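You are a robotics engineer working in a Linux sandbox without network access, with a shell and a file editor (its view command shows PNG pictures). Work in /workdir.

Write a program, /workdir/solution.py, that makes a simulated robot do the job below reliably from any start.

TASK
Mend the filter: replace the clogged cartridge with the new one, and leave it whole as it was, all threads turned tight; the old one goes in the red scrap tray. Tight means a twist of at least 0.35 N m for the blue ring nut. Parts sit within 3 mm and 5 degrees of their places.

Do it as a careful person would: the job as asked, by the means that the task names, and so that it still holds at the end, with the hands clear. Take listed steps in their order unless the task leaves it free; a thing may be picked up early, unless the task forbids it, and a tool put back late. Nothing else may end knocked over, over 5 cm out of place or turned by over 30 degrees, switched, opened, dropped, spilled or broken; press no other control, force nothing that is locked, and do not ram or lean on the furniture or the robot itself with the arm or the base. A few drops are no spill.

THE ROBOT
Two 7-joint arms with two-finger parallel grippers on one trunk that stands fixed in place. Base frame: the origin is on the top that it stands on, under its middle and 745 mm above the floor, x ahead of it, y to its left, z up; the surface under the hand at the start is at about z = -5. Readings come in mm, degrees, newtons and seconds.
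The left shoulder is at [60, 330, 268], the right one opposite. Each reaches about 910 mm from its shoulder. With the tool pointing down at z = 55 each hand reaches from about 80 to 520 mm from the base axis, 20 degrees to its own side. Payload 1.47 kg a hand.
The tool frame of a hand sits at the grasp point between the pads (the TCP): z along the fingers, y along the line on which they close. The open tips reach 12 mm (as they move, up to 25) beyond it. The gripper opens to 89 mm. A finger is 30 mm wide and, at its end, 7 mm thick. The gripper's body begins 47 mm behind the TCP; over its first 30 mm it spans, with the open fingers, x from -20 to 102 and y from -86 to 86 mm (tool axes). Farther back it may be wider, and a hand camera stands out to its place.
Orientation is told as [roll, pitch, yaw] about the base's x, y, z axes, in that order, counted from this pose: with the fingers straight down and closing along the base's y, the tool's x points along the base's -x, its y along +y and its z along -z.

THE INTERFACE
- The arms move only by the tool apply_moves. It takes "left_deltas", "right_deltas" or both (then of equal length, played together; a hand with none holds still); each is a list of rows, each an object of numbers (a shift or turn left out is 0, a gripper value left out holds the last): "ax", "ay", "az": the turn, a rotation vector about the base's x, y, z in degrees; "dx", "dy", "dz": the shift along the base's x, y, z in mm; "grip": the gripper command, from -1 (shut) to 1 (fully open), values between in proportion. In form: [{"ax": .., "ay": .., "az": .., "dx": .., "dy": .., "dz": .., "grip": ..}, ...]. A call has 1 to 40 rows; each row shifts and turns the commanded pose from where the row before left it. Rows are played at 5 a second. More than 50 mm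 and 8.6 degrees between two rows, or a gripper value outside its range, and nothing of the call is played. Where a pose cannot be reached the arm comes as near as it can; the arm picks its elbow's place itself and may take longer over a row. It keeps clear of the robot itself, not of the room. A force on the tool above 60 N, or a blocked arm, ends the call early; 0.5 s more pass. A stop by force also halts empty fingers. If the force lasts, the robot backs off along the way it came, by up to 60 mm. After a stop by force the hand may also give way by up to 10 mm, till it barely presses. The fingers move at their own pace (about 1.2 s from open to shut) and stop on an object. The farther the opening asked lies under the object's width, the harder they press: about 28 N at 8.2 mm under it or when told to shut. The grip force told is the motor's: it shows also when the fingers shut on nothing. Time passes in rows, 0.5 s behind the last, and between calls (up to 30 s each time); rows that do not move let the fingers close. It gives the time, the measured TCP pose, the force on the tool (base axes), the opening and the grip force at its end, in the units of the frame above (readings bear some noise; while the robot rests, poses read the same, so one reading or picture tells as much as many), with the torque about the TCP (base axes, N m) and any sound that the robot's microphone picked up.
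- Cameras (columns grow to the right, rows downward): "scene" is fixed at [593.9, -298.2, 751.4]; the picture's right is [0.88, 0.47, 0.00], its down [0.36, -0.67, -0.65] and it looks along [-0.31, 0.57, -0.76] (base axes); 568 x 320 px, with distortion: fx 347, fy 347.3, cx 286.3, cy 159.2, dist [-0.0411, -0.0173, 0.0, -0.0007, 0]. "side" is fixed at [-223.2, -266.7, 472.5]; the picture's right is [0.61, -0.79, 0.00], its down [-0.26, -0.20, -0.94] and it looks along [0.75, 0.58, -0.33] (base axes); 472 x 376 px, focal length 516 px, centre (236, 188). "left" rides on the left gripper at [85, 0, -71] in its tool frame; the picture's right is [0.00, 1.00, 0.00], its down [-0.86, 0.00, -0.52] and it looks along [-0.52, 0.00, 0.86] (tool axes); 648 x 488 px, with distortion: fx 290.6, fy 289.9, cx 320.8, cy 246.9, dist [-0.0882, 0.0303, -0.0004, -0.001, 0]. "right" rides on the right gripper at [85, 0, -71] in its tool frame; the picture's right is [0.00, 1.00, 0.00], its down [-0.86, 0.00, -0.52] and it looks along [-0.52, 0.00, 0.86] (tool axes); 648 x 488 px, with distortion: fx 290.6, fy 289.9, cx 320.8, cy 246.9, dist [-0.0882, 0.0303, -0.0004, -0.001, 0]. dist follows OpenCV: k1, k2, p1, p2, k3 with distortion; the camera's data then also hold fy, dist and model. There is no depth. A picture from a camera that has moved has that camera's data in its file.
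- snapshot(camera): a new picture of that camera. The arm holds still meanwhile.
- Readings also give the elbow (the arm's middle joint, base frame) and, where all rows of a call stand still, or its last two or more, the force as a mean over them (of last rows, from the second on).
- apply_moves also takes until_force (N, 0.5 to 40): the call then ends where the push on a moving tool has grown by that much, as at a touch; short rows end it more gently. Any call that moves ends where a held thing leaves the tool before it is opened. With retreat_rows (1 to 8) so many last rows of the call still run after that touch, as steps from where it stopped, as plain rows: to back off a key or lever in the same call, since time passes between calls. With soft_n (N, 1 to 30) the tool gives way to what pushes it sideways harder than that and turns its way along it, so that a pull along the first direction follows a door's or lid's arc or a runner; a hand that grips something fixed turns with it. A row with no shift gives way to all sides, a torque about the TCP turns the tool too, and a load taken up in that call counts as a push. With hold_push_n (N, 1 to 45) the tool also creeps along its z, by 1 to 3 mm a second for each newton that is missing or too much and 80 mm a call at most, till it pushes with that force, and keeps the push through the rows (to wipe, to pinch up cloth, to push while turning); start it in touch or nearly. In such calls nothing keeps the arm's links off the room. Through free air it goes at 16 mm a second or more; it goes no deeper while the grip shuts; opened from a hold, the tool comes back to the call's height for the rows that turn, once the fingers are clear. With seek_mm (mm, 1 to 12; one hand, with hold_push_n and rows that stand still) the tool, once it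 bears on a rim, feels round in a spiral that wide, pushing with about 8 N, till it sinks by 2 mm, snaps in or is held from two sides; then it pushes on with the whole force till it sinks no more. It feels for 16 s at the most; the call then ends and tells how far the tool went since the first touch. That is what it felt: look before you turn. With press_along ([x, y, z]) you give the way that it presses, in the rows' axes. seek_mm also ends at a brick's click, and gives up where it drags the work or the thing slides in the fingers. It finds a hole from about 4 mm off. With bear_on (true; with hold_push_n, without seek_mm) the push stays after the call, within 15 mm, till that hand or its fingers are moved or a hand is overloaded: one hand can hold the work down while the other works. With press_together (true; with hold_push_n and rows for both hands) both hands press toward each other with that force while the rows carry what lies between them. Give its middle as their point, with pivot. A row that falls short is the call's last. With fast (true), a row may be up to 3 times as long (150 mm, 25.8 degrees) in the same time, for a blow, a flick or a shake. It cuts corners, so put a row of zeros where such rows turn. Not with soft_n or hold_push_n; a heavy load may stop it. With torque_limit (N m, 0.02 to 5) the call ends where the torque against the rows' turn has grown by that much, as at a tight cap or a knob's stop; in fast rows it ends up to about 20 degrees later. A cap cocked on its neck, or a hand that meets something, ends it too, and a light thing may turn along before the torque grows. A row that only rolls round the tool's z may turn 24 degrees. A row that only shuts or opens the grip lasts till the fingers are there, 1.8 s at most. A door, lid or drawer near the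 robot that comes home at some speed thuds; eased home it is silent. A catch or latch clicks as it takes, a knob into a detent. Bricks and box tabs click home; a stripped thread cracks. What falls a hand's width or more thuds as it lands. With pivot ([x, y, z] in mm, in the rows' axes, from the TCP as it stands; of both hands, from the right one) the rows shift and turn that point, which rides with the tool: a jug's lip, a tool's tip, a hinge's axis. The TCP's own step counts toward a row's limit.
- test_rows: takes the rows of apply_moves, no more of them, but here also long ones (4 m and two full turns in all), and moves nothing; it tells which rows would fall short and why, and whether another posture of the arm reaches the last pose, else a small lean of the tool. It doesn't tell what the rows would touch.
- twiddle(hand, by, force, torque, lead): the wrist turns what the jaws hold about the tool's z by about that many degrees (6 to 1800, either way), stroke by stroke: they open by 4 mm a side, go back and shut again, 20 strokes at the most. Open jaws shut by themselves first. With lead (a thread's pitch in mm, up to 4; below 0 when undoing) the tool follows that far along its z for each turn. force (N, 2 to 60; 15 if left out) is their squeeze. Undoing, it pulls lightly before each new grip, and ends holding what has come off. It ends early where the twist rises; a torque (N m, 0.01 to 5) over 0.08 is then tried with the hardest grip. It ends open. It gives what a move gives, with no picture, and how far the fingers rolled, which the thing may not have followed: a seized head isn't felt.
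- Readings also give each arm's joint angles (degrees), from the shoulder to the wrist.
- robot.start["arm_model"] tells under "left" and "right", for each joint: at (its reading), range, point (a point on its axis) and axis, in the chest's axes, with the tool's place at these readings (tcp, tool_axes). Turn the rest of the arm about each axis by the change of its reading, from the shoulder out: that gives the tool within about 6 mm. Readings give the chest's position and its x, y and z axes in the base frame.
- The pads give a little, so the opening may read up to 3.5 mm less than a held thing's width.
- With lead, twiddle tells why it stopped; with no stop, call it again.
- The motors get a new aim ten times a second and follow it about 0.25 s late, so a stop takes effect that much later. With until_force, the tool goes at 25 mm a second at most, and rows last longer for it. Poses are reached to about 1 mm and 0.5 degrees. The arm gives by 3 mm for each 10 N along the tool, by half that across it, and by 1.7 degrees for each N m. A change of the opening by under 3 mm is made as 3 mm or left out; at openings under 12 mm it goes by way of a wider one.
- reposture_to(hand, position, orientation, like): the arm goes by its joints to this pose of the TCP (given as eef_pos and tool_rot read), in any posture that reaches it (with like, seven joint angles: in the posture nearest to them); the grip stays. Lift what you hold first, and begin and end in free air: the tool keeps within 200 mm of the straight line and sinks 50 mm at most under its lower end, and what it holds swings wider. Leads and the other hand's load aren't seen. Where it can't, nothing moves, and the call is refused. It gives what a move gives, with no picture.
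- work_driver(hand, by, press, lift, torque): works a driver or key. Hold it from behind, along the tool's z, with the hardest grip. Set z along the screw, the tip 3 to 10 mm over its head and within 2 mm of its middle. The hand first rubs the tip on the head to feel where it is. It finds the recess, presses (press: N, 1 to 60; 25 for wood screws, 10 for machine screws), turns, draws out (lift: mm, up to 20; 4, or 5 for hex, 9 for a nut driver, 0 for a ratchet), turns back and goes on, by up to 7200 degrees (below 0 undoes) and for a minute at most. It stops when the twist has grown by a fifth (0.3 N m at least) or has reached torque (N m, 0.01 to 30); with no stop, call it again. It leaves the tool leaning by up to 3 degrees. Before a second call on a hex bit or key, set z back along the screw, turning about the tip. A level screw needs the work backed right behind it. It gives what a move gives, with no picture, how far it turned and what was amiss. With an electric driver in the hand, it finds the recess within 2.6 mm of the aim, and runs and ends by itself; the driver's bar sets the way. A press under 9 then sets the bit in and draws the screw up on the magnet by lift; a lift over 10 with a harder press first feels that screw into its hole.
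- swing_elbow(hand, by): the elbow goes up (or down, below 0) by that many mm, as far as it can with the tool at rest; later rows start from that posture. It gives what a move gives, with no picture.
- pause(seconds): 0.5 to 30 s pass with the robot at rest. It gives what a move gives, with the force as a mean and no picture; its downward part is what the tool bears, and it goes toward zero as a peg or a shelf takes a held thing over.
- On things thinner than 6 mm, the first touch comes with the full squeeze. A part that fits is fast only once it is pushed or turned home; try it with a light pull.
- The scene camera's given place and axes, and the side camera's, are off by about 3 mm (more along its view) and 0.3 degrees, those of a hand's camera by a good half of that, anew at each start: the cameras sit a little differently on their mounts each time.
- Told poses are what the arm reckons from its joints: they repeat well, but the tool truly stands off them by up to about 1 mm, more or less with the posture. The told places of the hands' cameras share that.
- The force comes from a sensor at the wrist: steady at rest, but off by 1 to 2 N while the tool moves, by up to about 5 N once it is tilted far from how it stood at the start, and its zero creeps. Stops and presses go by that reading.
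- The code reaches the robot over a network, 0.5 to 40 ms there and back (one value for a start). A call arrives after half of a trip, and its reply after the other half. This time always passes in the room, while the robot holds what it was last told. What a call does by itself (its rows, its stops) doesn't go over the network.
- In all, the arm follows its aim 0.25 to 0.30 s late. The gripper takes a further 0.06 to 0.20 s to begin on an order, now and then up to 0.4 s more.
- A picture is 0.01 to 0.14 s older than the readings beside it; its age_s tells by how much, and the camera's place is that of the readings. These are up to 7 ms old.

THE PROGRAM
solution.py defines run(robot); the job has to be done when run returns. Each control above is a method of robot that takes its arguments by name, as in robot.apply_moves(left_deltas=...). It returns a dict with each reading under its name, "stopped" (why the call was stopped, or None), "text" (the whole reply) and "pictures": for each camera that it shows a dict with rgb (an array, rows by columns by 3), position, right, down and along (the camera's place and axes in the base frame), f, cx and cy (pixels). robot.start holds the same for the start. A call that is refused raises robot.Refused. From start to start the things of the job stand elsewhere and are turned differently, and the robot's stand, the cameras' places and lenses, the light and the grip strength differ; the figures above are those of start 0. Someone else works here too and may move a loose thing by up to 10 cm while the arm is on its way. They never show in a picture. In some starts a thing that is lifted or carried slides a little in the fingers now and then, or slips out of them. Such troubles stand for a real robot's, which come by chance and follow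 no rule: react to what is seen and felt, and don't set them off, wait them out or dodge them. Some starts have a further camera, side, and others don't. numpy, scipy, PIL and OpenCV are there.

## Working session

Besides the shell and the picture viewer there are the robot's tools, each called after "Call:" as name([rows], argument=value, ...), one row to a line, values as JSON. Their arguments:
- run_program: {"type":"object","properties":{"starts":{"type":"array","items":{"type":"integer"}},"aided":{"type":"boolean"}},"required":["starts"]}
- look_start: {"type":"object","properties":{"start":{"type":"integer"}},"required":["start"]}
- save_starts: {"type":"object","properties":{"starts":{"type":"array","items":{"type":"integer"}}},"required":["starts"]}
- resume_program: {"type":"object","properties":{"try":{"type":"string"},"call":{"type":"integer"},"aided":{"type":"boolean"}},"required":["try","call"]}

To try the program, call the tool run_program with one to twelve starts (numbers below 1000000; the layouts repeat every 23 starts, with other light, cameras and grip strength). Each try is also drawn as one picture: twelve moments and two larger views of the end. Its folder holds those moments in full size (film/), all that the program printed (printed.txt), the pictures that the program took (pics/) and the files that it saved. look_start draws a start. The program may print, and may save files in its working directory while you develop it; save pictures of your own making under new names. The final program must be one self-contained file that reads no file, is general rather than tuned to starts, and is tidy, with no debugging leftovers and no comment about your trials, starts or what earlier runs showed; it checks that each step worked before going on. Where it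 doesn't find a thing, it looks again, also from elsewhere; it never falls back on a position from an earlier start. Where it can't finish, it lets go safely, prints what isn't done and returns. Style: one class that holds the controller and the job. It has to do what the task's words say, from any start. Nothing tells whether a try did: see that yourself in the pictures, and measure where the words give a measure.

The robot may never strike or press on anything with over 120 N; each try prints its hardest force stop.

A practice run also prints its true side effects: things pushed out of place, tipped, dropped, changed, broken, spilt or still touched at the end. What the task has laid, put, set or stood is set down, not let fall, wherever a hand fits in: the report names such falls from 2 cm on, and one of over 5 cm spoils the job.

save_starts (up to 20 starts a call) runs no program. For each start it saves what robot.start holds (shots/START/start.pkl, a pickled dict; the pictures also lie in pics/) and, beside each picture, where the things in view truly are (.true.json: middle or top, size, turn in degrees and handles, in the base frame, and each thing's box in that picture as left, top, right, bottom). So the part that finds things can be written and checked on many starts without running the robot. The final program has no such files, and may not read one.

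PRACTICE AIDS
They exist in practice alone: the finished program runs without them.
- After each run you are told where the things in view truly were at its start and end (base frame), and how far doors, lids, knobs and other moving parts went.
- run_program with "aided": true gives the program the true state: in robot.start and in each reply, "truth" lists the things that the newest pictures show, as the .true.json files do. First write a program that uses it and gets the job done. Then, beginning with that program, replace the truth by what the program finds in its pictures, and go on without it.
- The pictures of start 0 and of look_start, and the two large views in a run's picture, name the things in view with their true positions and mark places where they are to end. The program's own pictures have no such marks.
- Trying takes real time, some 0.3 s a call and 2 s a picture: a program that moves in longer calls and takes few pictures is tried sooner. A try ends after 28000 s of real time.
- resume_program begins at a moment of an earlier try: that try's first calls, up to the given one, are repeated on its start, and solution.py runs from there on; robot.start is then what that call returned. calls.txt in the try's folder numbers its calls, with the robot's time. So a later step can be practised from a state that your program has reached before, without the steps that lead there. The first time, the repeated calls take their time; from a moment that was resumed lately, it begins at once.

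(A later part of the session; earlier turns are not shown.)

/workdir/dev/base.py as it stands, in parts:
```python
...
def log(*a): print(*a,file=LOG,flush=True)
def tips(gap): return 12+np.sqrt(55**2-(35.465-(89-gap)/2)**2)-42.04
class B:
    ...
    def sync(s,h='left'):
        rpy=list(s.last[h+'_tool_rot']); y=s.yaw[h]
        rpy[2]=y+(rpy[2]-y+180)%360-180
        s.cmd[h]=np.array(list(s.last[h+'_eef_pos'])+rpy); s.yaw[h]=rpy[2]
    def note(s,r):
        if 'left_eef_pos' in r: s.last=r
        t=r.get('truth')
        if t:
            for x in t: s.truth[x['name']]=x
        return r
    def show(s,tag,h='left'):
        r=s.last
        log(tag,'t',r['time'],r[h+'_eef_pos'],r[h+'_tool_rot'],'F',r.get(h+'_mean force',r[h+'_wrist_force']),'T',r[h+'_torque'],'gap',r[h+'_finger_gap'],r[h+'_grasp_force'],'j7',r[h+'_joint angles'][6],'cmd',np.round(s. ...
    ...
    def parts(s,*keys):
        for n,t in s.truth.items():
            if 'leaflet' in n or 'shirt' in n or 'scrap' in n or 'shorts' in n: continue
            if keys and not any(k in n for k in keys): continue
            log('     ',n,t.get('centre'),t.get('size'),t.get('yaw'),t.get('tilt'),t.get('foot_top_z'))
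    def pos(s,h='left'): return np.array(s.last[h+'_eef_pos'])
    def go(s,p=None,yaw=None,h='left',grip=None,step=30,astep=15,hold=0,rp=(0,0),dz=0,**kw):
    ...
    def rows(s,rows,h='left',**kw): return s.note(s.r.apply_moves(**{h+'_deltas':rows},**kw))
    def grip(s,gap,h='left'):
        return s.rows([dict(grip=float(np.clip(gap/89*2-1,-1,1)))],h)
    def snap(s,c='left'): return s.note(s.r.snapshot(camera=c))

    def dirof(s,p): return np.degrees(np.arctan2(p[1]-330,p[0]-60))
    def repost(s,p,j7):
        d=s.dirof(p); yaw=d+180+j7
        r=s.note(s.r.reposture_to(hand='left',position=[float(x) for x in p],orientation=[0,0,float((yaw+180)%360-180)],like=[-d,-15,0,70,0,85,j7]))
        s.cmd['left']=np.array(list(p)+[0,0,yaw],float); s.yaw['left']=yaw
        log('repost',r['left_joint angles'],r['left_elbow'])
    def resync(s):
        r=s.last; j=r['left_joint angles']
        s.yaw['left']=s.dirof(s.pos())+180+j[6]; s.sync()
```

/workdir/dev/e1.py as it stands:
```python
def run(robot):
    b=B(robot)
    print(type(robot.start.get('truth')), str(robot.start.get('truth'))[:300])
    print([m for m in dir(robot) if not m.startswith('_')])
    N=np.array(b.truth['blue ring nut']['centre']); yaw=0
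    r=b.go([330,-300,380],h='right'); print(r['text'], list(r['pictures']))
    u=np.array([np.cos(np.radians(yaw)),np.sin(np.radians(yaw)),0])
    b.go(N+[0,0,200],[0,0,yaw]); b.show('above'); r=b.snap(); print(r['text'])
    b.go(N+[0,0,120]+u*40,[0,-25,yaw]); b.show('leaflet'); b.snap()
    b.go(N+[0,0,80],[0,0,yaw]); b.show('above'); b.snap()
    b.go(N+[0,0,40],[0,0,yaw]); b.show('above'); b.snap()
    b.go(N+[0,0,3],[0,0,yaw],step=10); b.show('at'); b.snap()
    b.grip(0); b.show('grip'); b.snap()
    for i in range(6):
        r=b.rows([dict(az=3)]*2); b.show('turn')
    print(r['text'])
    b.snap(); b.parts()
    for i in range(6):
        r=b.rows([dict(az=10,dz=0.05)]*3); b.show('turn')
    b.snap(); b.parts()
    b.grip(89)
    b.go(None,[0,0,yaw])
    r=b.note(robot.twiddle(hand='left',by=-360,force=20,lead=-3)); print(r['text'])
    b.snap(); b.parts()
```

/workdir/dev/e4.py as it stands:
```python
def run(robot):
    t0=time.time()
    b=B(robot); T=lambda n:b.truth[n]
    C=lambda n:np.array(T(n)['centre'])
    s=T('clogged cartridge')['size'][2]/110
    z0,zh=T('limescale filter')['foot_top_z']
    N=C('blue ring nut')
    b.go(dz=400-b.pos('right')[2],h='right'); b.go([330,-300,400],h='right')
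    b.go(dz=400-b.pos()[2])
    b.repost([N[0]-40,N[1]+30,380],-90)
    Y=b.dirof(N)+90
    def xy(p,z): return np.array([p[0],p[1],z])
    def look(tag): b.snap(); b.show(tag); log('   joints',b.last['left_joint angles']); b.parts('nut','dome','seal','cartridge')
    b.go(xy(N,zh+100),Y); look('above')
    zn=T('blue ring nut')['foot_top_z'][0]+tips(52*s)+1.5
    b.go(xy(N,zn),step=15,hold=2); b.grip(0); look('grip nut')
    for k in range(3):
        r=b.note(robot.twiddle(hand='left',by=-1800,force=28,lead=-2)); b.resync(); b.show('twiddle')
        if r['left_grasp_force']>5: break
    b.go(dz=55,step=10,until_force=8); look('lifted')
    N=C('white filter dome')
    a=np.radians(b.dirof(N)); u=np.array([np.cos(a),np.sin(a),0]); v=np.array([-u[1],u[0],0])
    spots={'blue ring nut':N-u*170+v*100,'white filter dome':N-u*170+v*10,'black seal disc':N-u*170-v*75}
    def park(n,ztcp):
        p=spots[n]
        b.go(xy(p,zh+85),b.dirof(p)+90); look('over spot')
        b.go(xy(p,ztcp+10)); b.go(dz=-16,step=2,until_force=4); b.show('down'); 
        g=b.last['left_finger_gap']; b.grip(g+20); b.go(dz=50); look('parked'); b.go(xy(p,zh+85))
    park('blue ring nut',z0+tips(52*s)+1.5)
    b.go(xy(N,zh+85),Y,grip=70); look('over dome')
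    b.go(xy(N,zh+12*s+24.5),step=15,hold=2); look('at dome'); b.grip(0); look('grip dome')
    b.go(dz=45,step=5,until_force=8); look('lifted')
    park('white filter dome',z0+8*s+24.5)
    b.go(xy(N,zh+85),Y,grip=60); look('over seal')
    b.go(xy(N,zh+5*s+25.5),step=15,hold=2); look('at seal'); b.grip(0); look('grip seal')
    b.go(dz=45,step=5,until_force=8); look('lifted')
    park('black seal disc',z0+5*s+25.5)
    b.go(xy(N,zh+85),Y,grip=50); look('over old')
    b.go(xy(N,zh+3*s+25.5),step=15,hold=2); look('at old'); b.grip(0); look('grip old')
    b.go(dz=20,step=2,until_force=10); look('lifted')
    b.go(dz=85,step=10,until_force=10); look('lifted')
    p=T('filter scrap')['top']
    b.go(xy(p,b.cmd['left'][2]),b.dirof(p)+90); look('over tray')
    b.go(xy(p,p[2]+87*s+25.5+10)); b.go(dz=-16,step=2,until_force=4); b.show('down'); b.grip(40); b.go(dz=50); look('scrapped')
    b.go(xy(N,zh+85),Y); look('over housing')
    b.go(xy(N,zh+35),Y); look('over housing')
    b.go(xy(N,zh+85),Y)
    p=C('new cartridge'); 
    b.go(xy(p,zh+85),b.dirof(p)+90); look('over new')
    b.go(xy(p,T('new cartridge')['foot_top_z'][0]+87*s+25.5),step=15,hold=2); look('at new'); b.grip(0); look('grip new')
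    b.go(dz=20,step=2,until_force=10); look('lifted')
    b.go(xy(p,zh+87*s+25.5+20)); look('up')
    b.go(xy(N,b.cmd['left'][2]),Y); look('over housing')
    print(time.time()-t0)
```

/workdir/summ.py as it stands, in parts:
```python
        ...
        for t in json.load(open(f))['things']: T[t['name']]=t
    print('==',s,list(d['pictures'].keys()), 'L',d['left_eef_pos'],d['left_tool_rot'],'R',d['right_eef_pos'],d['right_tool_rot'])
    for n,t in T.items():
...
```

```bash
cd /workdir; d=$(ls -d runs/* | tail -1); echo $d; cut -c1-125 $d/log.txt
```

```text
runs/008_start0
start t 131.5 [435.9, 143.4, 198.0] [0.1, 0.1, 64.0] F [-0.1, 0.2, -0.8] T [-0.02, -0.01, 0.0] gap 60.0 0.1 j7 -85.0 cmd [435
      clogged cartridge [435.0, 145.0, 84.0] [35.0, 35.0, 110.0] -104.0 0 [29.0, 139.0]
      black seal disc [435.0, 145.0, 122.0] [44.0, 44.0, 18.0] -104.0 0 [113.0, 131.0]
grip flange t 136.3 [435.0, 145.3, 136.9] [-0.4, -0.3, 64.1] F [0.25, -0.22, -0.12] T [0.03, -0.09, -0.01] gap 42.3 26.8 j7 -
      clogged cartridge [435.0, 145.0, 84.0] [35.0, 35.0, 110.0] -104.0 1 [29.0, 139.0]
      black seal disc [434.0, 145.0, 122.0] [44.0, 44.0, 18.0] -104.0 0 [113.0, 131.0]
up t 138.0 [434.9, 145.1, 139.4] [-0.4, -0.3, 64.1] F [0.24, -0.04, -1.07] T [0.02, -0.02, 0.0] gap 42.3 27.5 j7 -87.2 cmd [4
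up t 139.8 [434.9, 145.1, 142.5] [-0.4, -0.3, 64.1] F [-0.24, -0.24, -1.16] T [0.01, -0.03, -0.01] gap 42.3 26.7 j7 -87.0 cmd
up t 141.5 [434.9, 145.5, 145.1] [-0.4, -0.3, 64.1] F [-0.15, -0.08, -1.27] T [-0.01, -0.04, 0.0] gap 42.3 26.8 j7 -86.9 cmd 
up t 143.3 [435.0, 145.3, 148.8] [-0.4, -0.3, 64.1] F [-0.29, -0.05, -1.18] T [0.02, -0.07, 0.0] gap 42.3 27.0 j7 -86.7 cmd [
lifted t 145.6 [434.6, 145.3, 166.9] [-0.4, -0.3, 64.1] F [-0.22, -0.06, -1.1] T [-0.02, -0.05, -0.01] gap 42.3 26.9 j7 -85.7
      clogged cartridge [435.0, 145.0, 114.0] [35.0, 35.0, 110.0] -104.0 1 [59.0, 169.0]
      black seal disc [434.0, 145.0, 152.0] [44.0, 44.0, 18.0] -104.0 0 [143.0, 161.0]
down t 149.8 [435.5, 144.8, 136.8] [-0.4, -0.3, 64.1] F [-0.2, -0.2, 0.3] T [0.02, -0.04, 0.0] gap 42.3 26.5 j7 -87.5 cmd [43
released t 151.1 [434.9, 145.1, 136.8] [-0.4, -0.3, 64.1] F [0.56, -0.47, -0.26] T [0.02, -0.07, -0.01] gap 42.3 17.5 j7 -87.
      clogged cartridge [435.0, 145.0, 84.0] [35.0, 35.0, 110.0] -104.0 1 [29.0, 139.0]
      black seal disc [434.0, 145.0, 122.0] [44.0, 44.0, 18.0] -104.0 0 [113.0, 131.0]
grip hub light t 154.2 [434.5, 145.2, 143.5] [0.3, 0.0, 64.1] F [0.07, -0.16, -1.35] T [0.02, -0.09, 0.0] gap 42.3 27.3 j7 -8
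      clogged cartridge [435.0, 144.0, 90.0] [35.0, 35.0, 110.0] -104.0 2 [35.0, 146.0]
      black seal disc [434.0, 145.0, 128.0] [44.0, 44.0, 18.0] -104.0 1 [119.0, 138.0]
lifted twisting t 158.4 [434.0, 145.5, 174.1] [0.3, 0.2, 123.9] F [-0.27, -0.27, -1.23] T [0.04, -0.04, 0.0] gap 42.3 26.9 j7
      clogged cartridge [435.0, 145.0, 121.0] [35.0, 35.0, 110.0] -44.0 2 [65.0, 177.0]
      black seal disc [433.0, 145.0, 159.0] [44.0, 44.0, 18.0] -44.0 2 [149.0, 169.0]
down t 162.7 [434.6, 145.1, 139.4] [0.3, 0.2, 123.9] F [-0.1, -0.5, -1.0] T [0.04, -0.05, 0.0] gap 42.3 27.2 j7 -28.8 cmd [43
released t 164.0 [434.6, 145.1, 139.2] [0.3, 0.2, 123.9] F [-0.06, -0.11, -1.1] T [0.0, -0.06, 0.0] gap 42.3 17.2 j7 -28.8 cm
      clogged cartridge [435.0, 145.0, 86.0] [35.0, 35.0, 110.0] -44.0 1 [31.0, 142.0]
      black seal disc [434.0, 145.0, 124.0] [44.0, 44.0, 18.0] -44.0 1 [114.0, 134.0]
fast t 167.3 [433.8, 145.4, 188.9] [0.3, 0.2, 123.9] F [-0.1, 0.1, -1.1] T [-0.02, -0.01, 0.0] gap 42.3 27.0 j7 -26.7 cmd [43
      clogged cartridge [434.0, 145.0, 136.0] [35.0, 35.0, 110.0] -43.0 1 [80.0, 191.0]
      black seal disc [434.0, 145.0, 174.0] [44.0, 44.0, 18.0] -43.0 1 [164.0, 183.0]
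```

```bash
cd /workdir
cat > dev/e6.py <<'E'
def run(robot):
    b=B(robot); b.resync(); T=lambda n:b.truth[n]
    def look(tag,c='left'): b.snap(c); b.show(tag); b.parts('seal','cartridge')
    look('start')
    s=T('clogged cartridge')['size'][2]/110; z0,zh=T('limescale filter')['foot_top_z']; N=np.array(T('black seal disc')['centre'])
    def xy(p,z): return np.array([p[0],p[1],z])
    H=np.array([340,130,420.]); a=70; u=np.array([np.cos(np.radians(a)),np.sin(np.radians(a)),0])
    G=H-[0,0,68]
    r=b.note(robot.reposture_to(hand='right',position=list(map(float,G-u*130)),orientation=[0,90,a-180],like=[20,-10,0,50,0,-30,0]))
    log(r['right_joint angles'],r['right_elbow'],r['right_eef_pos'],r['right_tool_rot'])
    b.go(xy(N,zh+5*s+25.5),step=15,hold=2); b.grip(0)
    b.go(dz=110,step=10,hold=3,until_force=10); look('out')
    b.go(xy(N,H[2])); b.go(H,a+90,hold=2); look('at H'); b.snap('right')
    d=u*130/6
    r=b.rows([dict(dx=d[0],dy=d[1])]*6+[{},{}],'right'); b.show('R','right'); log(r['right_joint angles'],r['right_elbow']); b.snap('right')
    b.grip(0,'right'); b.show('R','right'); look('held'); b.snap('right'); b.snap('side')
    for i in range(16):
        b.go(dz=2,step=1,hold=2); b.show('pull')
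    b.go(dz=20); look('off'); b.snap('right')
    p=np.array([250,150,0])
    b.go(xy(p,H[2]+50),b.dirof(p)+90); b.go(xy(p,z0+5*s+25.5+10)); b.go(dz=-16,step=2,until_force=4); b.show('down'); b.grip(45); b.go(dz=50); look('parked')
    b.go(xy(p,H[2]+50)); b.go(H+[0,0,50],a+90); look('over old')
    b.go(H,hold=2); b.grip(0); look('grip old')
    b.grip(89,'right'); r=b.rows([dict(dx=-d[0],dy=-d[1])]*6,'right'); b.snap('right')
    p=T('filter scrap')['top']
    b.go(xy(p,H[2]),b.dirof(p)+90); b.go(xy(p,250)); look('over tray')
    b.go(xy(p,p[2]+89*s+25.5+10)); b.go(dz=-16,step=2,until_force=4); b.show('down'); b.grip(40); b.go(dz=50); look('scrapped')
    Y=b.dirof(N)+90
    b.go(xy(N,zh+85),Y); look('over housing')
    b.go(xy(N,zh+35),Y); look('over housing')
    b.go(xy(N,zh+85),Y)
    p=T('new cartridge')['centre']
    b.go(xy(p,zh+85),b.dirof(p)+90)
    b.go(xy(p,T('new cartridge')['foot_top_z'][0]+89*s+25.5),step=15,hold=2); b.grip(0); look('grip new')
    b.go(xy(p,zh+89*s+25.5+20))
    b.go(xy(N,b.cmd['left'][2]),Y,hold=2); look('over housing')
E
cat dev/base.py dev/e6.py > solution.py
```

```text
(no output)
```

Call:
resume_program(try="007_start0", call=38, aided=true)

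```text
start 0: the program ran to its end; ended at 223 s after 70 calls; force stops 1, the hardest at 140 N; side effects: filter new is still touched; filter old was dropped, not set down; picture: runs/009_start0/film.png
truly, at the start (base frame, mm): new cartridge middle [411.0, -5.0, 54.0], turned -106.0 degrees; white filter dome middle [436.0, 144.0, 133.0], turned -105.0 degrees; blue ring nut middle [436.0, 144.0, 114.0], turned -105.0 degrees; clogged cartridge middle [436.0, 144.0, 84.0], turned -105.0 degrees; filter scrap top [429.0, 340.0, -1.0], turned -98.0 degrees; spares tray middle [411.0, -5.0, 3.0], turned -106.0 degrees; limescale filter leaflet middle [617.0, 66.0, 127.0], turned -103.0 degrees; limescale filter middle [436.0, 144.0, 54.0], turned -105.0 degrees; red scrap tray middle [429.0, 340.0, 10.0], turned -98.0 degrees; yellow t-shirt middle [537.0, -233.0, 30.0], its own corners (two of the hem, then the upper outer ends) [[461.0, -209.0, -4.0], [539.0, -210.0, -4.0], [529.0, -333.0, -4.0], [497.0, -148.0, -2.0]], the middle of its top edge [613.0, -308.0, -4.0], 17% lying open
truly, at the end (base frame, mm): new cartridge middle [435.0, 145.0, 188.0], turned -88.0 degrees; black seal disc middle [279.0, 122.0, 4.0], turned -86.0 degrees; white filter dome middle [243.0, 246.0, 11.0], turned -97.0 degrees; blue ring nut middle [328.0, 309.0, 21.0], turned 93.0 degrees; clogged cartridge middle [286.0, 238.0, 12.0], turned -22.0 degrees; filter scrap top [429.0, 341.0, -1.0], turned -98.0 degrees; limescale filter middle [436.0, 144.0, 54.0], turned -105.0 degrees; limescale filter leaflet middle [617.0, 66.0, 127.0], turned -103.0 degrees; spares tray middle [411.0, -5.0, 3.0], turned -106.0 degrees; red scrap tray middle [429.0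, 341.0, 10.0], turned -98.0 degrees
```

```bash
cd /workdir; d=$(ls -d runs/* | tail -1); echo $d; grep -v '^      new' $d/log.txt | cut -c1-125 
```

```text
runs/009_start0
start t 131.5 [435.9, 143.4, 198.0] [0.1, 0.1, 64.0] F [-0.1, 0.2, -0.8] T [-0.02, -0.01, 0.0] gap 60.0 0.1 j7 -85.0 cmd [435
      black seal disc [435.0, 145.0, 122.0] [44.0, 44.0, 18.0] -104.0 0 [113.0, 131.0]
      clogged cartridge [435.0, 145.0, 84.0] [35.0, 35.0, 110.0] -104.0 0 [29.0, 139.0]
[35.7, -47.5, 11.3, 165.8, 137.9, 41.1, -136.6] [-93.1, -427.1, 504.0] [295.2, 8.2, 351.9] [48.2, 90.0, -61.9]
out t 143.9 [434.7, 145.3, 253.6] [-0.3, -0.2, 64.0] F [-0.17, 0.01, -1.23] T [0.0, -0.04, 0.0] gap 22.9 28.5 j7 -83.6 cmd [4
      black seal disc [434.0, 145.0, 232.0] [44.0, 44.0, 18.0] -104.0 0 [223.0, 241.0]
      clogged cartridge [435.0, 144.0, 194.0] [35.0, 35.0, 110.0] -104.0 1 [139.0, 249.0]
at H t 149.0 [340.2, 130.7, 420.0] [-0.3, -0.2, 159.9] F [-0.36, -0.16, -1.24] T [0.04, -0.03, 0.0] gap 22.9 27.9 j7 19.7 cmd
      black seal disc [340.0, 130.0, 398.0] [44.0, 44.0, 18.0] -8.0 0 [389.0, 407.0]
      clogged cartridge [340.0, 131.0, 360.0] [35.0, 35.0, 110.0] -9.0 1 [305.0, 415.0]
R t 151.2 [340.2, 130.3, 351.2] [57.0, 90.0, -53.0] F [0.42, -0.07, -0.08] T [0.01, 0.02, 0.03] gap 88.7 0.1 j7 -152.8 cmd [3
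[30.2, -17.3, 23.2, 143.0, 153.5, 42.1, -152.8] [14.0, -333.2, 562.1]
R t 153.0 [340.2, 130.2, 351.3] [79.0, 90.0, -31.0] F [0.31, -0.66, 0.04] T [0.0, 0.05, 0.09] gap 33.9 27.5 j7 -152.8 cmd [33
held t 153.0 [340.2, 130.7, 419.7] [-0.3, -0.2, 159.9] F [-0.27, -0.1, -1.32] T [0.08, -0.06, -0.01] gap 22.9 28.0 j7 19.7 cm
      black seal disc [340.0, 130.0, 398.0] [44.0, 44.0, 18.0] -8.0 0 [389.0, 407.0]
      clogged cartridge [340.0, 131.0, 360.0] [35.0, 35.0, 110.0] -9.0 1 [305.0, 415.0]
pull t 154.4 [340.0, 131.0, 420.9] [-0.4, -0.2, 159.9] F [-0.16, -0.2, -3.95] T [0.06, -0.08, 0.01] gap 22.9 27.5 j7 19.7 cmd
pull t 155.7 [339.9, 131.0, 422.5] [-0.4, -0.2, 159.8] F [-0.29, 0.07, -5.79] T [0.06, -0.04, -0.01] gap 22.9 28.0 j7 19.7 cm
pull t 157.1 [340.0, 131.1, 423.8] [-0.3, -0.2, 159.8] F [-0.22, 0.15, -7.34] T [0.0, -0.03, -0.01] gap 22.9 28.2 j7 19.6 cmd
pull t 158.4 [340.3, 130.4, 426.4] [-0.4, -0.2, 159.8] F [-0.75, 0.85, -7.32] T [0.05, -0.03, 0.01] gap 22.9 27.6 j7 19.6 cmd
pull t 159.8 [340.3, 130.5, 428.3] [-0.3, -0.2, 159.8] F [-0.52, 0.6, -7.17] T [0.03, -0.03, 0.01] gap 22.9 27.6 j7 19.6 cmd 
pull t 161.1 [340.3, 130.6, 430.8] [-0.3, -0.2, 159.8] F [-0.28, 0.45, -7.15] T [0.0, -0.02, 0.0] gap 22.9 27.9 j7 19.6 cmd [
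pull t 162.4 [340.1, 130.8, 433.0] [-0.3, -0.2, 159.8] F [-0.24, 0.13, -7.21] T [0.01, -0.04, -0.01] gap 22.9 27.8 j7 19.5 cm
pull t 163.8 [339.9, 130.9, 434.9] [-0.3, -0.2, 159.8] F [-0.25, 0.13, -7.29] T [0.03, -0.04, -0.01] gap 22.9 28.5 j7 19.5 cm
pull t 165.1 [340.2, 131.1, 437.1] [-0.3, -0.2, 159.9] F [-0.42, 0.0, -7.18] T [0.03, -0.02, 0.0] gap 22.9 27.8 j7 19.5 cmd [
pull t 166.4 [340.0, 130.9, 438.9] [-0.3, -0.2, 159.9] F [-0.51, 0.05, -7.06] T [0.02, -0.06, 0.0] gap 22.9 27.9 j7 19.4 cmd 
pull t 167.8 [340.0, 131.1, 440.0] [-0.3, -0.2, 159.8] F [-0.43, 0.05, -6.9] T [0.04, -0.08, 0.0] gap 22.9 28.4 j7 19.4 cmd [
pull t 169.1 [340.1, 131.1, 441.8] [-0.3, -0.2, 159.8] F [-0.22, 0.07, -7.31] T [0.03, 0.0, -0.01] gap 22.9 28.6 j7 19.4 cmd 
pull t 170.5 [340.0, 131.3, 443.8] [-0.3, -0.2, 159.9] F [-0.37, 0.13, -6.99] T [0.03, -0.12, 0.0] gap 22.9 28.3 j7 19.4 cmd 
pull t 171.8 [340.7, 130.4, 448.4] [-0.3, -0.1, 159.9] F [-0.44, -0.15, -0.44] T [0.02, -0.08, 0.0] gap 22.9 28.2 j7 19.3 cmd
pull t 173.2 [340.3, 130.6, 450.2] [-0.3, -0.2, 159.9] F [-0.38, 0.0, -0.68] T [-0.01, -0.07, 0.0] gap 22.9 27.9 j7 19.3 cmd 
pull t 174.5 [340.2, 130.7, 452.2] [-0.3, -0.2, 159.9] F [-0.34, -0.03, -0.64] T [-0.02, -0.04, -0.01] gap 22.9 28.1 j7 19.3 
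off t 175.2 [340.0, 130.7, 471.9] [-0.3, -0.2, 159.9] F [-0.4, 0.0, -0.6] T [0.01, -0.07, 0.0] gap 22.9 28.2 j7 19.0 cmd [340
      black seal disc [340.0, 130.0, 450.0] [44.0, 44.0, 18.0] -8.0 0 [441.0, 459.0]
      clogged cartridge [339.0, 132.0, 360.0] [35.0, 35.0, 110.0] -9.0 1 [305.0, 416.0]
down t 183.5 [250.0, 152.8, 209.0] [0.1, -0.3, 46.7] F [-0.2, 0.5, -0.6] T [-0.06, -0.03, 0.0] gap 22.9 28.1 j7 -71.1 cmd [24
parked t 185.6 [249.1, 154.9, 256.3] [0.1, 0.0, 46.9] F [0.0, 5.4, -4.1] T [-0.19, 0.05, 0.11] gap 45.2 0.0 j7 -71.6 cmd [249
      black seal disc [279.0, 122.0, 4.0] [44.0, 44.0, 18.0] -86.0 180 [-5.0, 13.0]
      clogged cartridge [340.0, 123.0, 343.0] [35.0, 35.0, 110.0] -8.0 1 [288.0, 398.0]
over old t 191.3 [340.0, 129.9, 472.1] [0.0, -0.6, 160.0] F [0.0, 0.2, -0.7] T [-0.03, -0.01, 0.0] gap 45.2 0.1 j7 18.8 cmd [
      black seal disc [279.0, 122.0, 4.0] [44.0, 44.0, 18.0] -86.0 180 [-5.0, 13.0]
      clogged cartridge [340.0, 124.0, 342.0] [35.0, 35.0, 110.0] -9.0 1 [286.0, 397.0]
grip old t 194.2 [339.8, 130.8, 422.3] [0.0, -0.6, 159.8] F [-0.28, -0.03, -0.66] T [0.02, -0.05, 0.0] gap 0.0 23.2 j7 19.7 c
      black seal disc [279.0, 122.0, 4.0] [44.0, 44.0, 18.0] -86.0 180 [-5.0, 13.0]
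      clogged cartridge [340.0, 124.0, 342.0] [35.0, 35.0, 110.0] -9.0 1 [286.0, 397.0]
over tray t 201.6 [429.0, 340.9, 252.4] [0.2, -0.2, 91.4] F [-0.5, 0.4, -0.4] T [-0.03, -0.08, 0.0] gap 0.0 22.4 j7 -67.7 cmd
      black seal disc [279.0, 122.0, 4.0] [44.0, 44.0, 18.0] -86.0 180 [-5.0, 13.0]
      clogged cartridge [286.0, 238.0, 12.0] [35.0, 35.0, 110.0] -22.0 90 [-11.0, 36.0]
down t 205.3 [429.3, 341.4, 110.2] [0.0, -0.5, 91.4] F [-0.2, 0.3, -0.6] T [-0.03, -0.04, 0.0] gap 0.0 23.1 j7 -70.8 cmd [429
scrapped t 207.8 [428.9, 341.3, 160.3] [-0.2, -0.4, 91.4] F [-0.4, -0.2, -0.5] T [0.04, -0.07, -0.01] gap 40.0 0.1 j7 -68.4 c
      black seal disc [279.0, 122.0, 4.0] [44.0, 44.0, 18.0] -86.0 180 [-5.0, 13.0]
      clogged cartridge [286.0, 238.0, 12.0] [35.0, 35.0, 110.0] -22.0 90 [-11.0, 36.0]
over housing t 209.9 [434.6, 144.6, 200.4] [-0.1, -0.4, 63.5] F [-0.2, 0.2, -0.6] T [-0.03, -0.04, -0.01] gap 40.0 0.1 j7 -79
      black seal disc [279.0, 122.0, 4.0] [44.0, 44.0, 18.0] -86.0 180 [-5.0, 13.0]
      clogged cartridge [286.0, 238.0, 12.0] [35.0, 35.0, 110.0] -22.0 90 [-11.0, 36.0]
over housing t 210.8 [434.7, 145.7, 150.1] [0.0, -0.4, 63.5] F [-0.4, 0.1, -0.5] T [-0.01, -0.07, 0.0] gap 40.0 0.1 j7 -83.9 
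      black seal disc [279.0, 122.0, 4.0] [44.0, 44.0, 18.0] -86.0 180 [-5.0, 13.0]
      clogged cartridge [286.0, 238.0, 12.0] [35.0, 35.0, 110.0] -22.0 90 [-11.0, 36.0]
grip new t 218.8 [411.0, -5.0, 116.2] [0.0, -0.6, 46.1] F [-0.22, 0.13, -0.58] T [-0.03, -0.02, 0.0] gap 13.9 28.1 j7 -77.0 c
      black seal disc [279.0, 122.0, 4.0] [44.0, 44.0, 18.0] -86.0 180 [-5.0, 13.0]
      clogged cartridge [286.0, 238.0, 12.0] [35.0, 35.0, 110.0] -22.0 90 [-11.0, 36.0]
over housing t 222.5 [434.8, 145.1, 250.4] [0.0, -0.3, 63.5] F [-0.36, 0.24, -1.02] T [0.01, -0.1, 0.0] gap 13.9 27.8 j7 -98.
      black seal disc [279.0, 122.0, 4.0] [44.0, 44.0, 18.0] -86.0 180 [-5.0, 13.0]
      clogged cartridge [286.0, 238.0, 12.0] [35.0, 35.0, 110.0] -22.0 90 [-11.0, 36.0]
```

```bash
cd /workdir; P=runs/009_start0/pics; ls $P/*.png | xargs -n1 basename | tr '\n' ' '; ls runs/009_start0/film | tr '\n' ' '; grep -n "" runs/009_start0/calls.txt | sed -n 74,82p
```

```text
049_left.png 055_left.png 059_left.png 060_right.png 062_right.png 064_left.png 065_right.png 066_side.png 087_left.png 088_right.png 095_left.png 098_left.png 102_left.png 105_right.png 108_left.png 114_left.png 116_left.png 118_left.png 124_left.png 127_left.png 00_130s.png 01_137s.png 02_146s.png 03_154s.png 04_164s.png 05_173s.png 06_173s.png 07_183s.png 08_194s.png 09_205s.png 10_217s.png 11_223s.png 74:74 178.8 s apply_moves
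75:75 181.3 s apply_moves
76:76 183.5 s apply_moves
77:77 184.6 s apply_moves
78:78 185.6 s apply_moves
79:79 185.6 s snapshot
80:80 187.7 s apply_moves
81:81 191.3 s apply_moves
82:82 191.3 s snapshot
```

View /workdir/runs/009_start0/film.png

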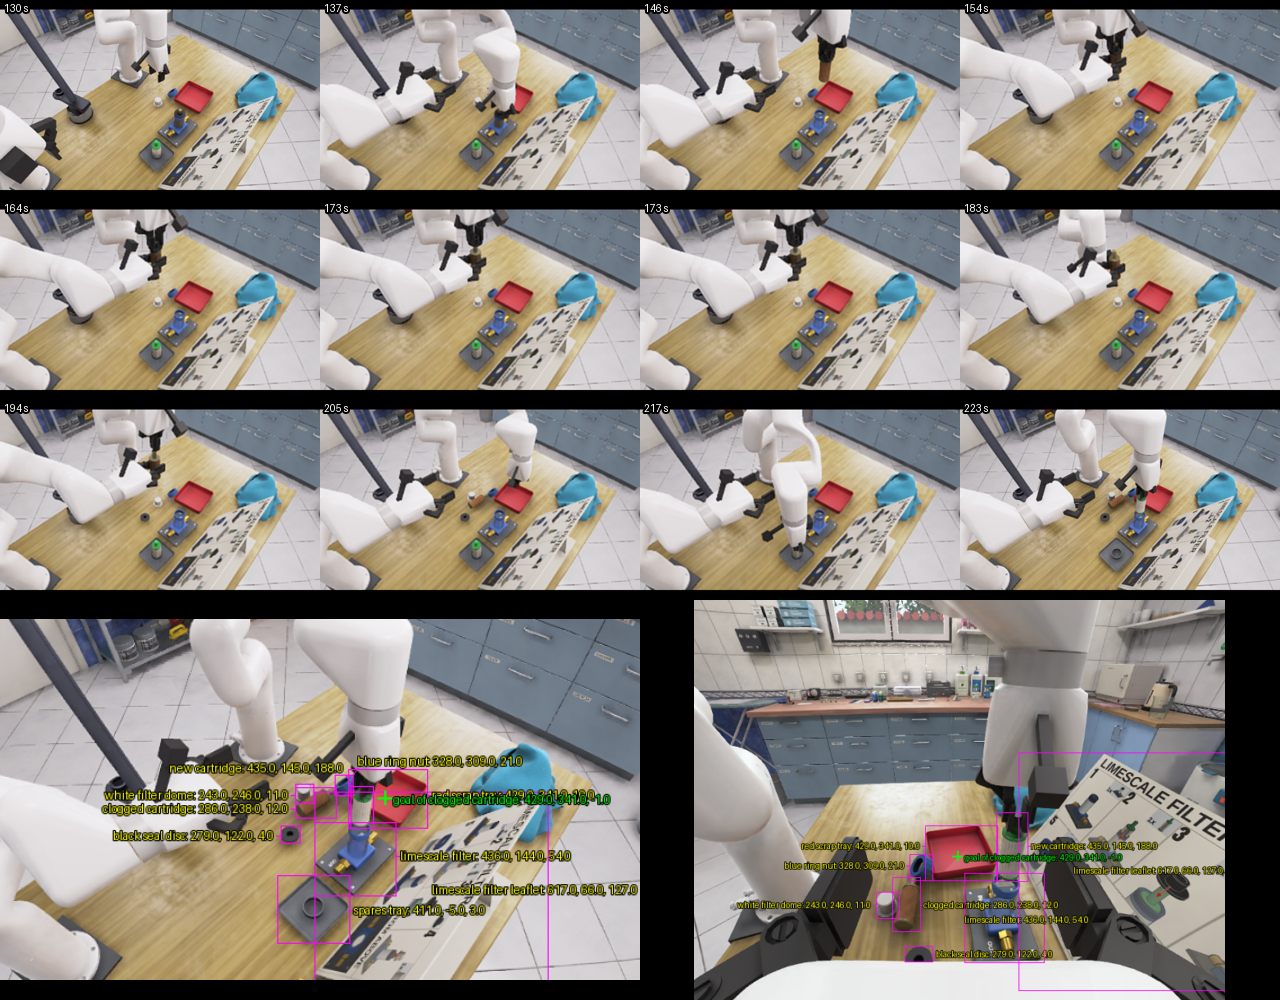

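```bash
cd /workdir
cat > dev/e7.py <<'E'
import json
def run(robot):
    t0=time.time()
    b=B(robot); T=lambda n:b.truth[n]
    C=lambda n:np.array(T(n)['centre'])
    shots=[]
    def xy(p,z): return np.array([p[0],p[1],z])
    def look(tag,c='left'):
        r=b.snap(c); b.show(tag); b.parts('nut','dome','seal','cartridge','limescale')
        p=r['pictures'][c]; q=dict(p); q['rgb']=cv2.imencode('.png',p['rgb'][...,::-1])[1]
        shots.append(dict(tag=tag,cam=c,pic=q,truth=r.get('truth'),read={k:v for k,v in b.last.items() if k.startswith(('left','right','time'))}))
    try: job(robot,b,T,C,xy,look)
    finally: pickle.dump(shots,open('shots.pkl','wb'))
    print(time.time()-t0)
def job(robot,b,T,C,xy,look):
    NUT,DOME,SEAL,OLD,NEW='blue ring nut','white filter dome','black seal disc','clogged cartridge','new cartridge'
    b.go(dz=420-b.pos('right')[2],h='right'); 
    b.note(robot.reposture_to(hand='right',position=[260,-420,420],orientation=[0,0,30],like=[-25,-30,0,130,0,80,125])); b.sync('right'); log(b.last['right_joint angles'])
    b.go(dz=420-b.pos()[2])
    b.repost([265,150,450],-130); look('survey')
    s=T(OLD)['size'][2]/110
    z0,zh=T('limescale filter')['foot_top_z']
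    N=C(NUT); D=b.dirof(N); Y=D+90
    a=np.radians(T('limescale filter')['yaw']+90); u=np.array([np.cos(a),np.sin(a),0]); v=np.array([-u[1],u[0],0])
    base=np.array([60,330,0.]); ub=min((base-N)@u,-N@u)
    spots=[]
    cands=[xy(N+u*i+v*j,0) for i in np.arange(ub+20,-60,10) for j in range(-200,300,10)]
    cands.sort(key=lambda p:np.linalg.norm(p[:2]-N[:2]))
    for p in cands:
        d=lambda q:np.linalg.norm(p[:2]-np.array(q)[:2])
        if d(base)>205 and d([0,0])>190 and d(N)>165 and d(C(NEW))>150 and d(T('filter scrap')['top'])>160 and all(d(q)>85 for q in spots): spots.append(p)
    spots=dict(zip((NUT,DOME,SEAL),spots)); log(spots)
    top=zh+95
    b.go(xy(N,top+60),Y); look('far filter')
    for j in (100,0,-100):
        b.go(xy(N,top-10),D+180+j); look('calib')
    N=C(NUT)
    zn=T(NUT)['foot_top_z'][0]+tips(52*s)+1.5
    b.go(xy(N,zn),Y,step=15,hold=2); b.grip(0); b.show('grip nut')
    for k in range(3):
        r=b.note(robot.twiddle(hand='left',by=-1800,force=28,lead=-2)); b.resync(); b.show('twiddle')
        if r['left_grasp_force']>5: break
    b.go(dz=55,step=10,until_force=8); look('held nut')
    def park(n,ztcp):
        p=spots[n]
        b.go(xy(p,b.cmd['left'][2]),b.dirof(p)+90); look('over spot')
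        b.go(xy(p,ztcp+10)); b.go(dz=-16,step=2,until_force=4); b.show('down'); 
        g=b.last['left_finger_gap']; b.grip(g+20); b.go(dz=60,grip=89); look('parked '+n); b.go(xy(p,top))
    def pick(n,dz,gap,tag):
        p=C(n); b.go(xy(p,b.cmd['left'][2]),b.dirof(p)+90,grip=89); look('far '+tag); 
        p=C(n); b.go(xy(p,T(n)['foot_top_z'][0]+dz+50),b.dirof(p)+90); look('near '+tag); p=C(n)
        b.go(xy(p,T(n)['foot_top_z'][0]+dz),step=10,hold=2,grip=gap+25); b.grip(0); b.show('grip '+tag)
    park(NUT,z0+tips(52*s)+1.5)
    pick(DOME,8*s+24.5,33,'dome on filter'); b.go(xy(b.cmd['left'],top),step=10,until_force=8); look('held dome')
    park(DOME,z0+8*s+24.5)
    pick(SEAL,5*s+25.5,24,'seal on filter'); b.go(dz=110,step=10,until_force=10); look('held seal+old')
    H=np.array([340,130,420.]); a=70; uu=np.array([np.cos(np.radians(a)),np.sin(np.radians(a)),0]); G=H-[0,0,68]
    def swing(deg):
        p=b.pos('right'); n=int(abs(deg)/4); rows=[]
        for i in range(n):
            q=Rot.from_euler('z',deg/n,degrees=True).apply(p-[60,-330,0])+[60,-330,0]; rows.append(dict(dx=q[0]-p[0],dy=q[1]-p[1],az=deg/n)); p=q
        b.rows(rows,'right'); b.show('swing','right')
    def slide(l): b.rows([dict(dx=uu[0]*l/5,dy=uu[1]*l/5)]*5+[{}],'right'); b.show('slide','right')
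    b.go(xy(b.cmd['left'],H[2])); b.go(H,a+90,hold=2); look('at H')
    r=b.note(robot.reposture_to(hand='right',position=list(map(float,G-uu*120)),orientation=[0,90,a-180],like=[36,-47,11,165,138,41,-137])); log(r['right_joint angles'])
    look('R pre','right'); slide(120); b.grip(0,'right'); b.show('R','right')
    b.go(dz=20,step=4,hold=2); b.show('pull'); b.go(dz=40,step=8); look('seal off'); look('R holds','right')
    slide(-120); swing(-40)
    park(SEAL,z0+5*s+25.5)
    b.go(xy(b.cmd['left'],H[2]+60)); b.go(H+[0,0,60],a+90); swing(40); slide(120); look('old in right')
    p=C(OLD); b.go(xy(p,T(OLD)['foot_top_z'][0]+89*s+25.5),hold=2,step=10,grip=45); b.grip(0); b.show('grip old')
    b.grip(89,'right'); slide(-120); look('held old')
    b.note(robot.reposture_to(hand='right',position=[260,-420,420],orientation=[0,0,30],like=[-25,-30,0,130,0,80,125]))
    p=T('filter scrap')['top']
    b.go(xy(p,H[2]),b.dirof(p)+90); b.go(xy(p,280)); look('over tray'); p=T('filter scrap')['top']
    b.go(xy(p,p[2]+89*s+25.5+10)); b.go(dz=-16,step=2,until_force=4); b.show('down'); b.grip(40); b.go(dz=60,grip=89); look('scrapped'); b.go(xy(p,top))
    N=C('limescale filter'); b.go(xy(N,top-30),Y); look('empty housing'); b.go(xy(N,top))
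    def fit(n,zfoot,clear,tag):
        b.go(xy(b.cmd['left'],max(top,b.cmd['left'][2]+zh+45-T(n)['foot_top_z'][0])),step=15); 
        back=-25*np.array([np.cos(np.radians(Y)),np.sin(np.radians(Y)),0])
        N=C('limescale filter'); b.go(xy(N-back,b.cmd['left'][2]),Y,hold=2); look('aim '+tag)
        off=C(n)-b.pos(); foot=T(n)['foot_top_z'][0]-b.pos()[2]; N=C('limescale filter'); log('off',off)
        goal=xy(N-off*0.5,zh+clear+6-foot)
        b.go(goal,hold=2,step=15)
        for i in range(2):
            e=goal-b.pos(); e[2]=0
            b.go(b.cmd['left'][:3]+e+[0,0,-1],hold=2); b.show('trim')
        look('hover '+tag)
        b.go(xy(b.cmd['left'],zfoot-foot-5),step=3,until_force=5); b.show('down'); log('left to go',b.pos()[2]+foot-zfoot)
        return zfoot-foot
    pick(NEW,89*s+25.5,14,'new'); z=fit(NEW,zh-84*s,0,'new'); b.grip(40); b.go(dz=50,grip=89); look('fitted new'); b.go(xy(b.cmd['left'],top))
    pick(SEAL,5*s+25.5,24,'seal'); z=fit(SEAL,zh,26*s,'seal'); look('seal touches')
    for i in range(5):
        b.go(xy(b.cmd['left'],z-8),step=2,until_force=12); b.show('push'); log('left to go',b.pos()[2]-z)
        if b.pos()[2]-z<1.5: break
    b.grip(50); b.go(dz=50,grip=89); look('fitted seal'); b.go(xy(b.cmd['left'],top))
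    pick(DOME,8*s+24.5,33,'dome'); z=fit(DOME,zh+4*s,26*s,'dome'); b.grip(60); b.go(dz=50,grip=89); look('fitted dome'); b.go(xy(b.cmd['left'],top))
    pick(NUT,tips(52*s)+1.5,54,'nut'); z=fit(NUT,zh-9*s,36*s,'nut'); look('nut on')
    for k in range(3):
        r=b.note(robot.twiddle(hand='left',by=1800,force=20,lead=2,torque=0.5)); b.resync(); b.show('twiddle'); look('twiddled')
        if r['stopped'] or 'stopped' in r['text']: break
    b.go(None,Y+90); b.grip(0)
    for i in range(6):
        r=b.go(None,b.cmd['left'][5]-1.5,hold=2); b.show('check')
        if abs(r['left_torque'][2])>0.55: break
    b.grip(89); b.go(dz=60); look('done')
E
cat dev/base.py dev/e7.py > solution.py
```

```text
(no output)
```

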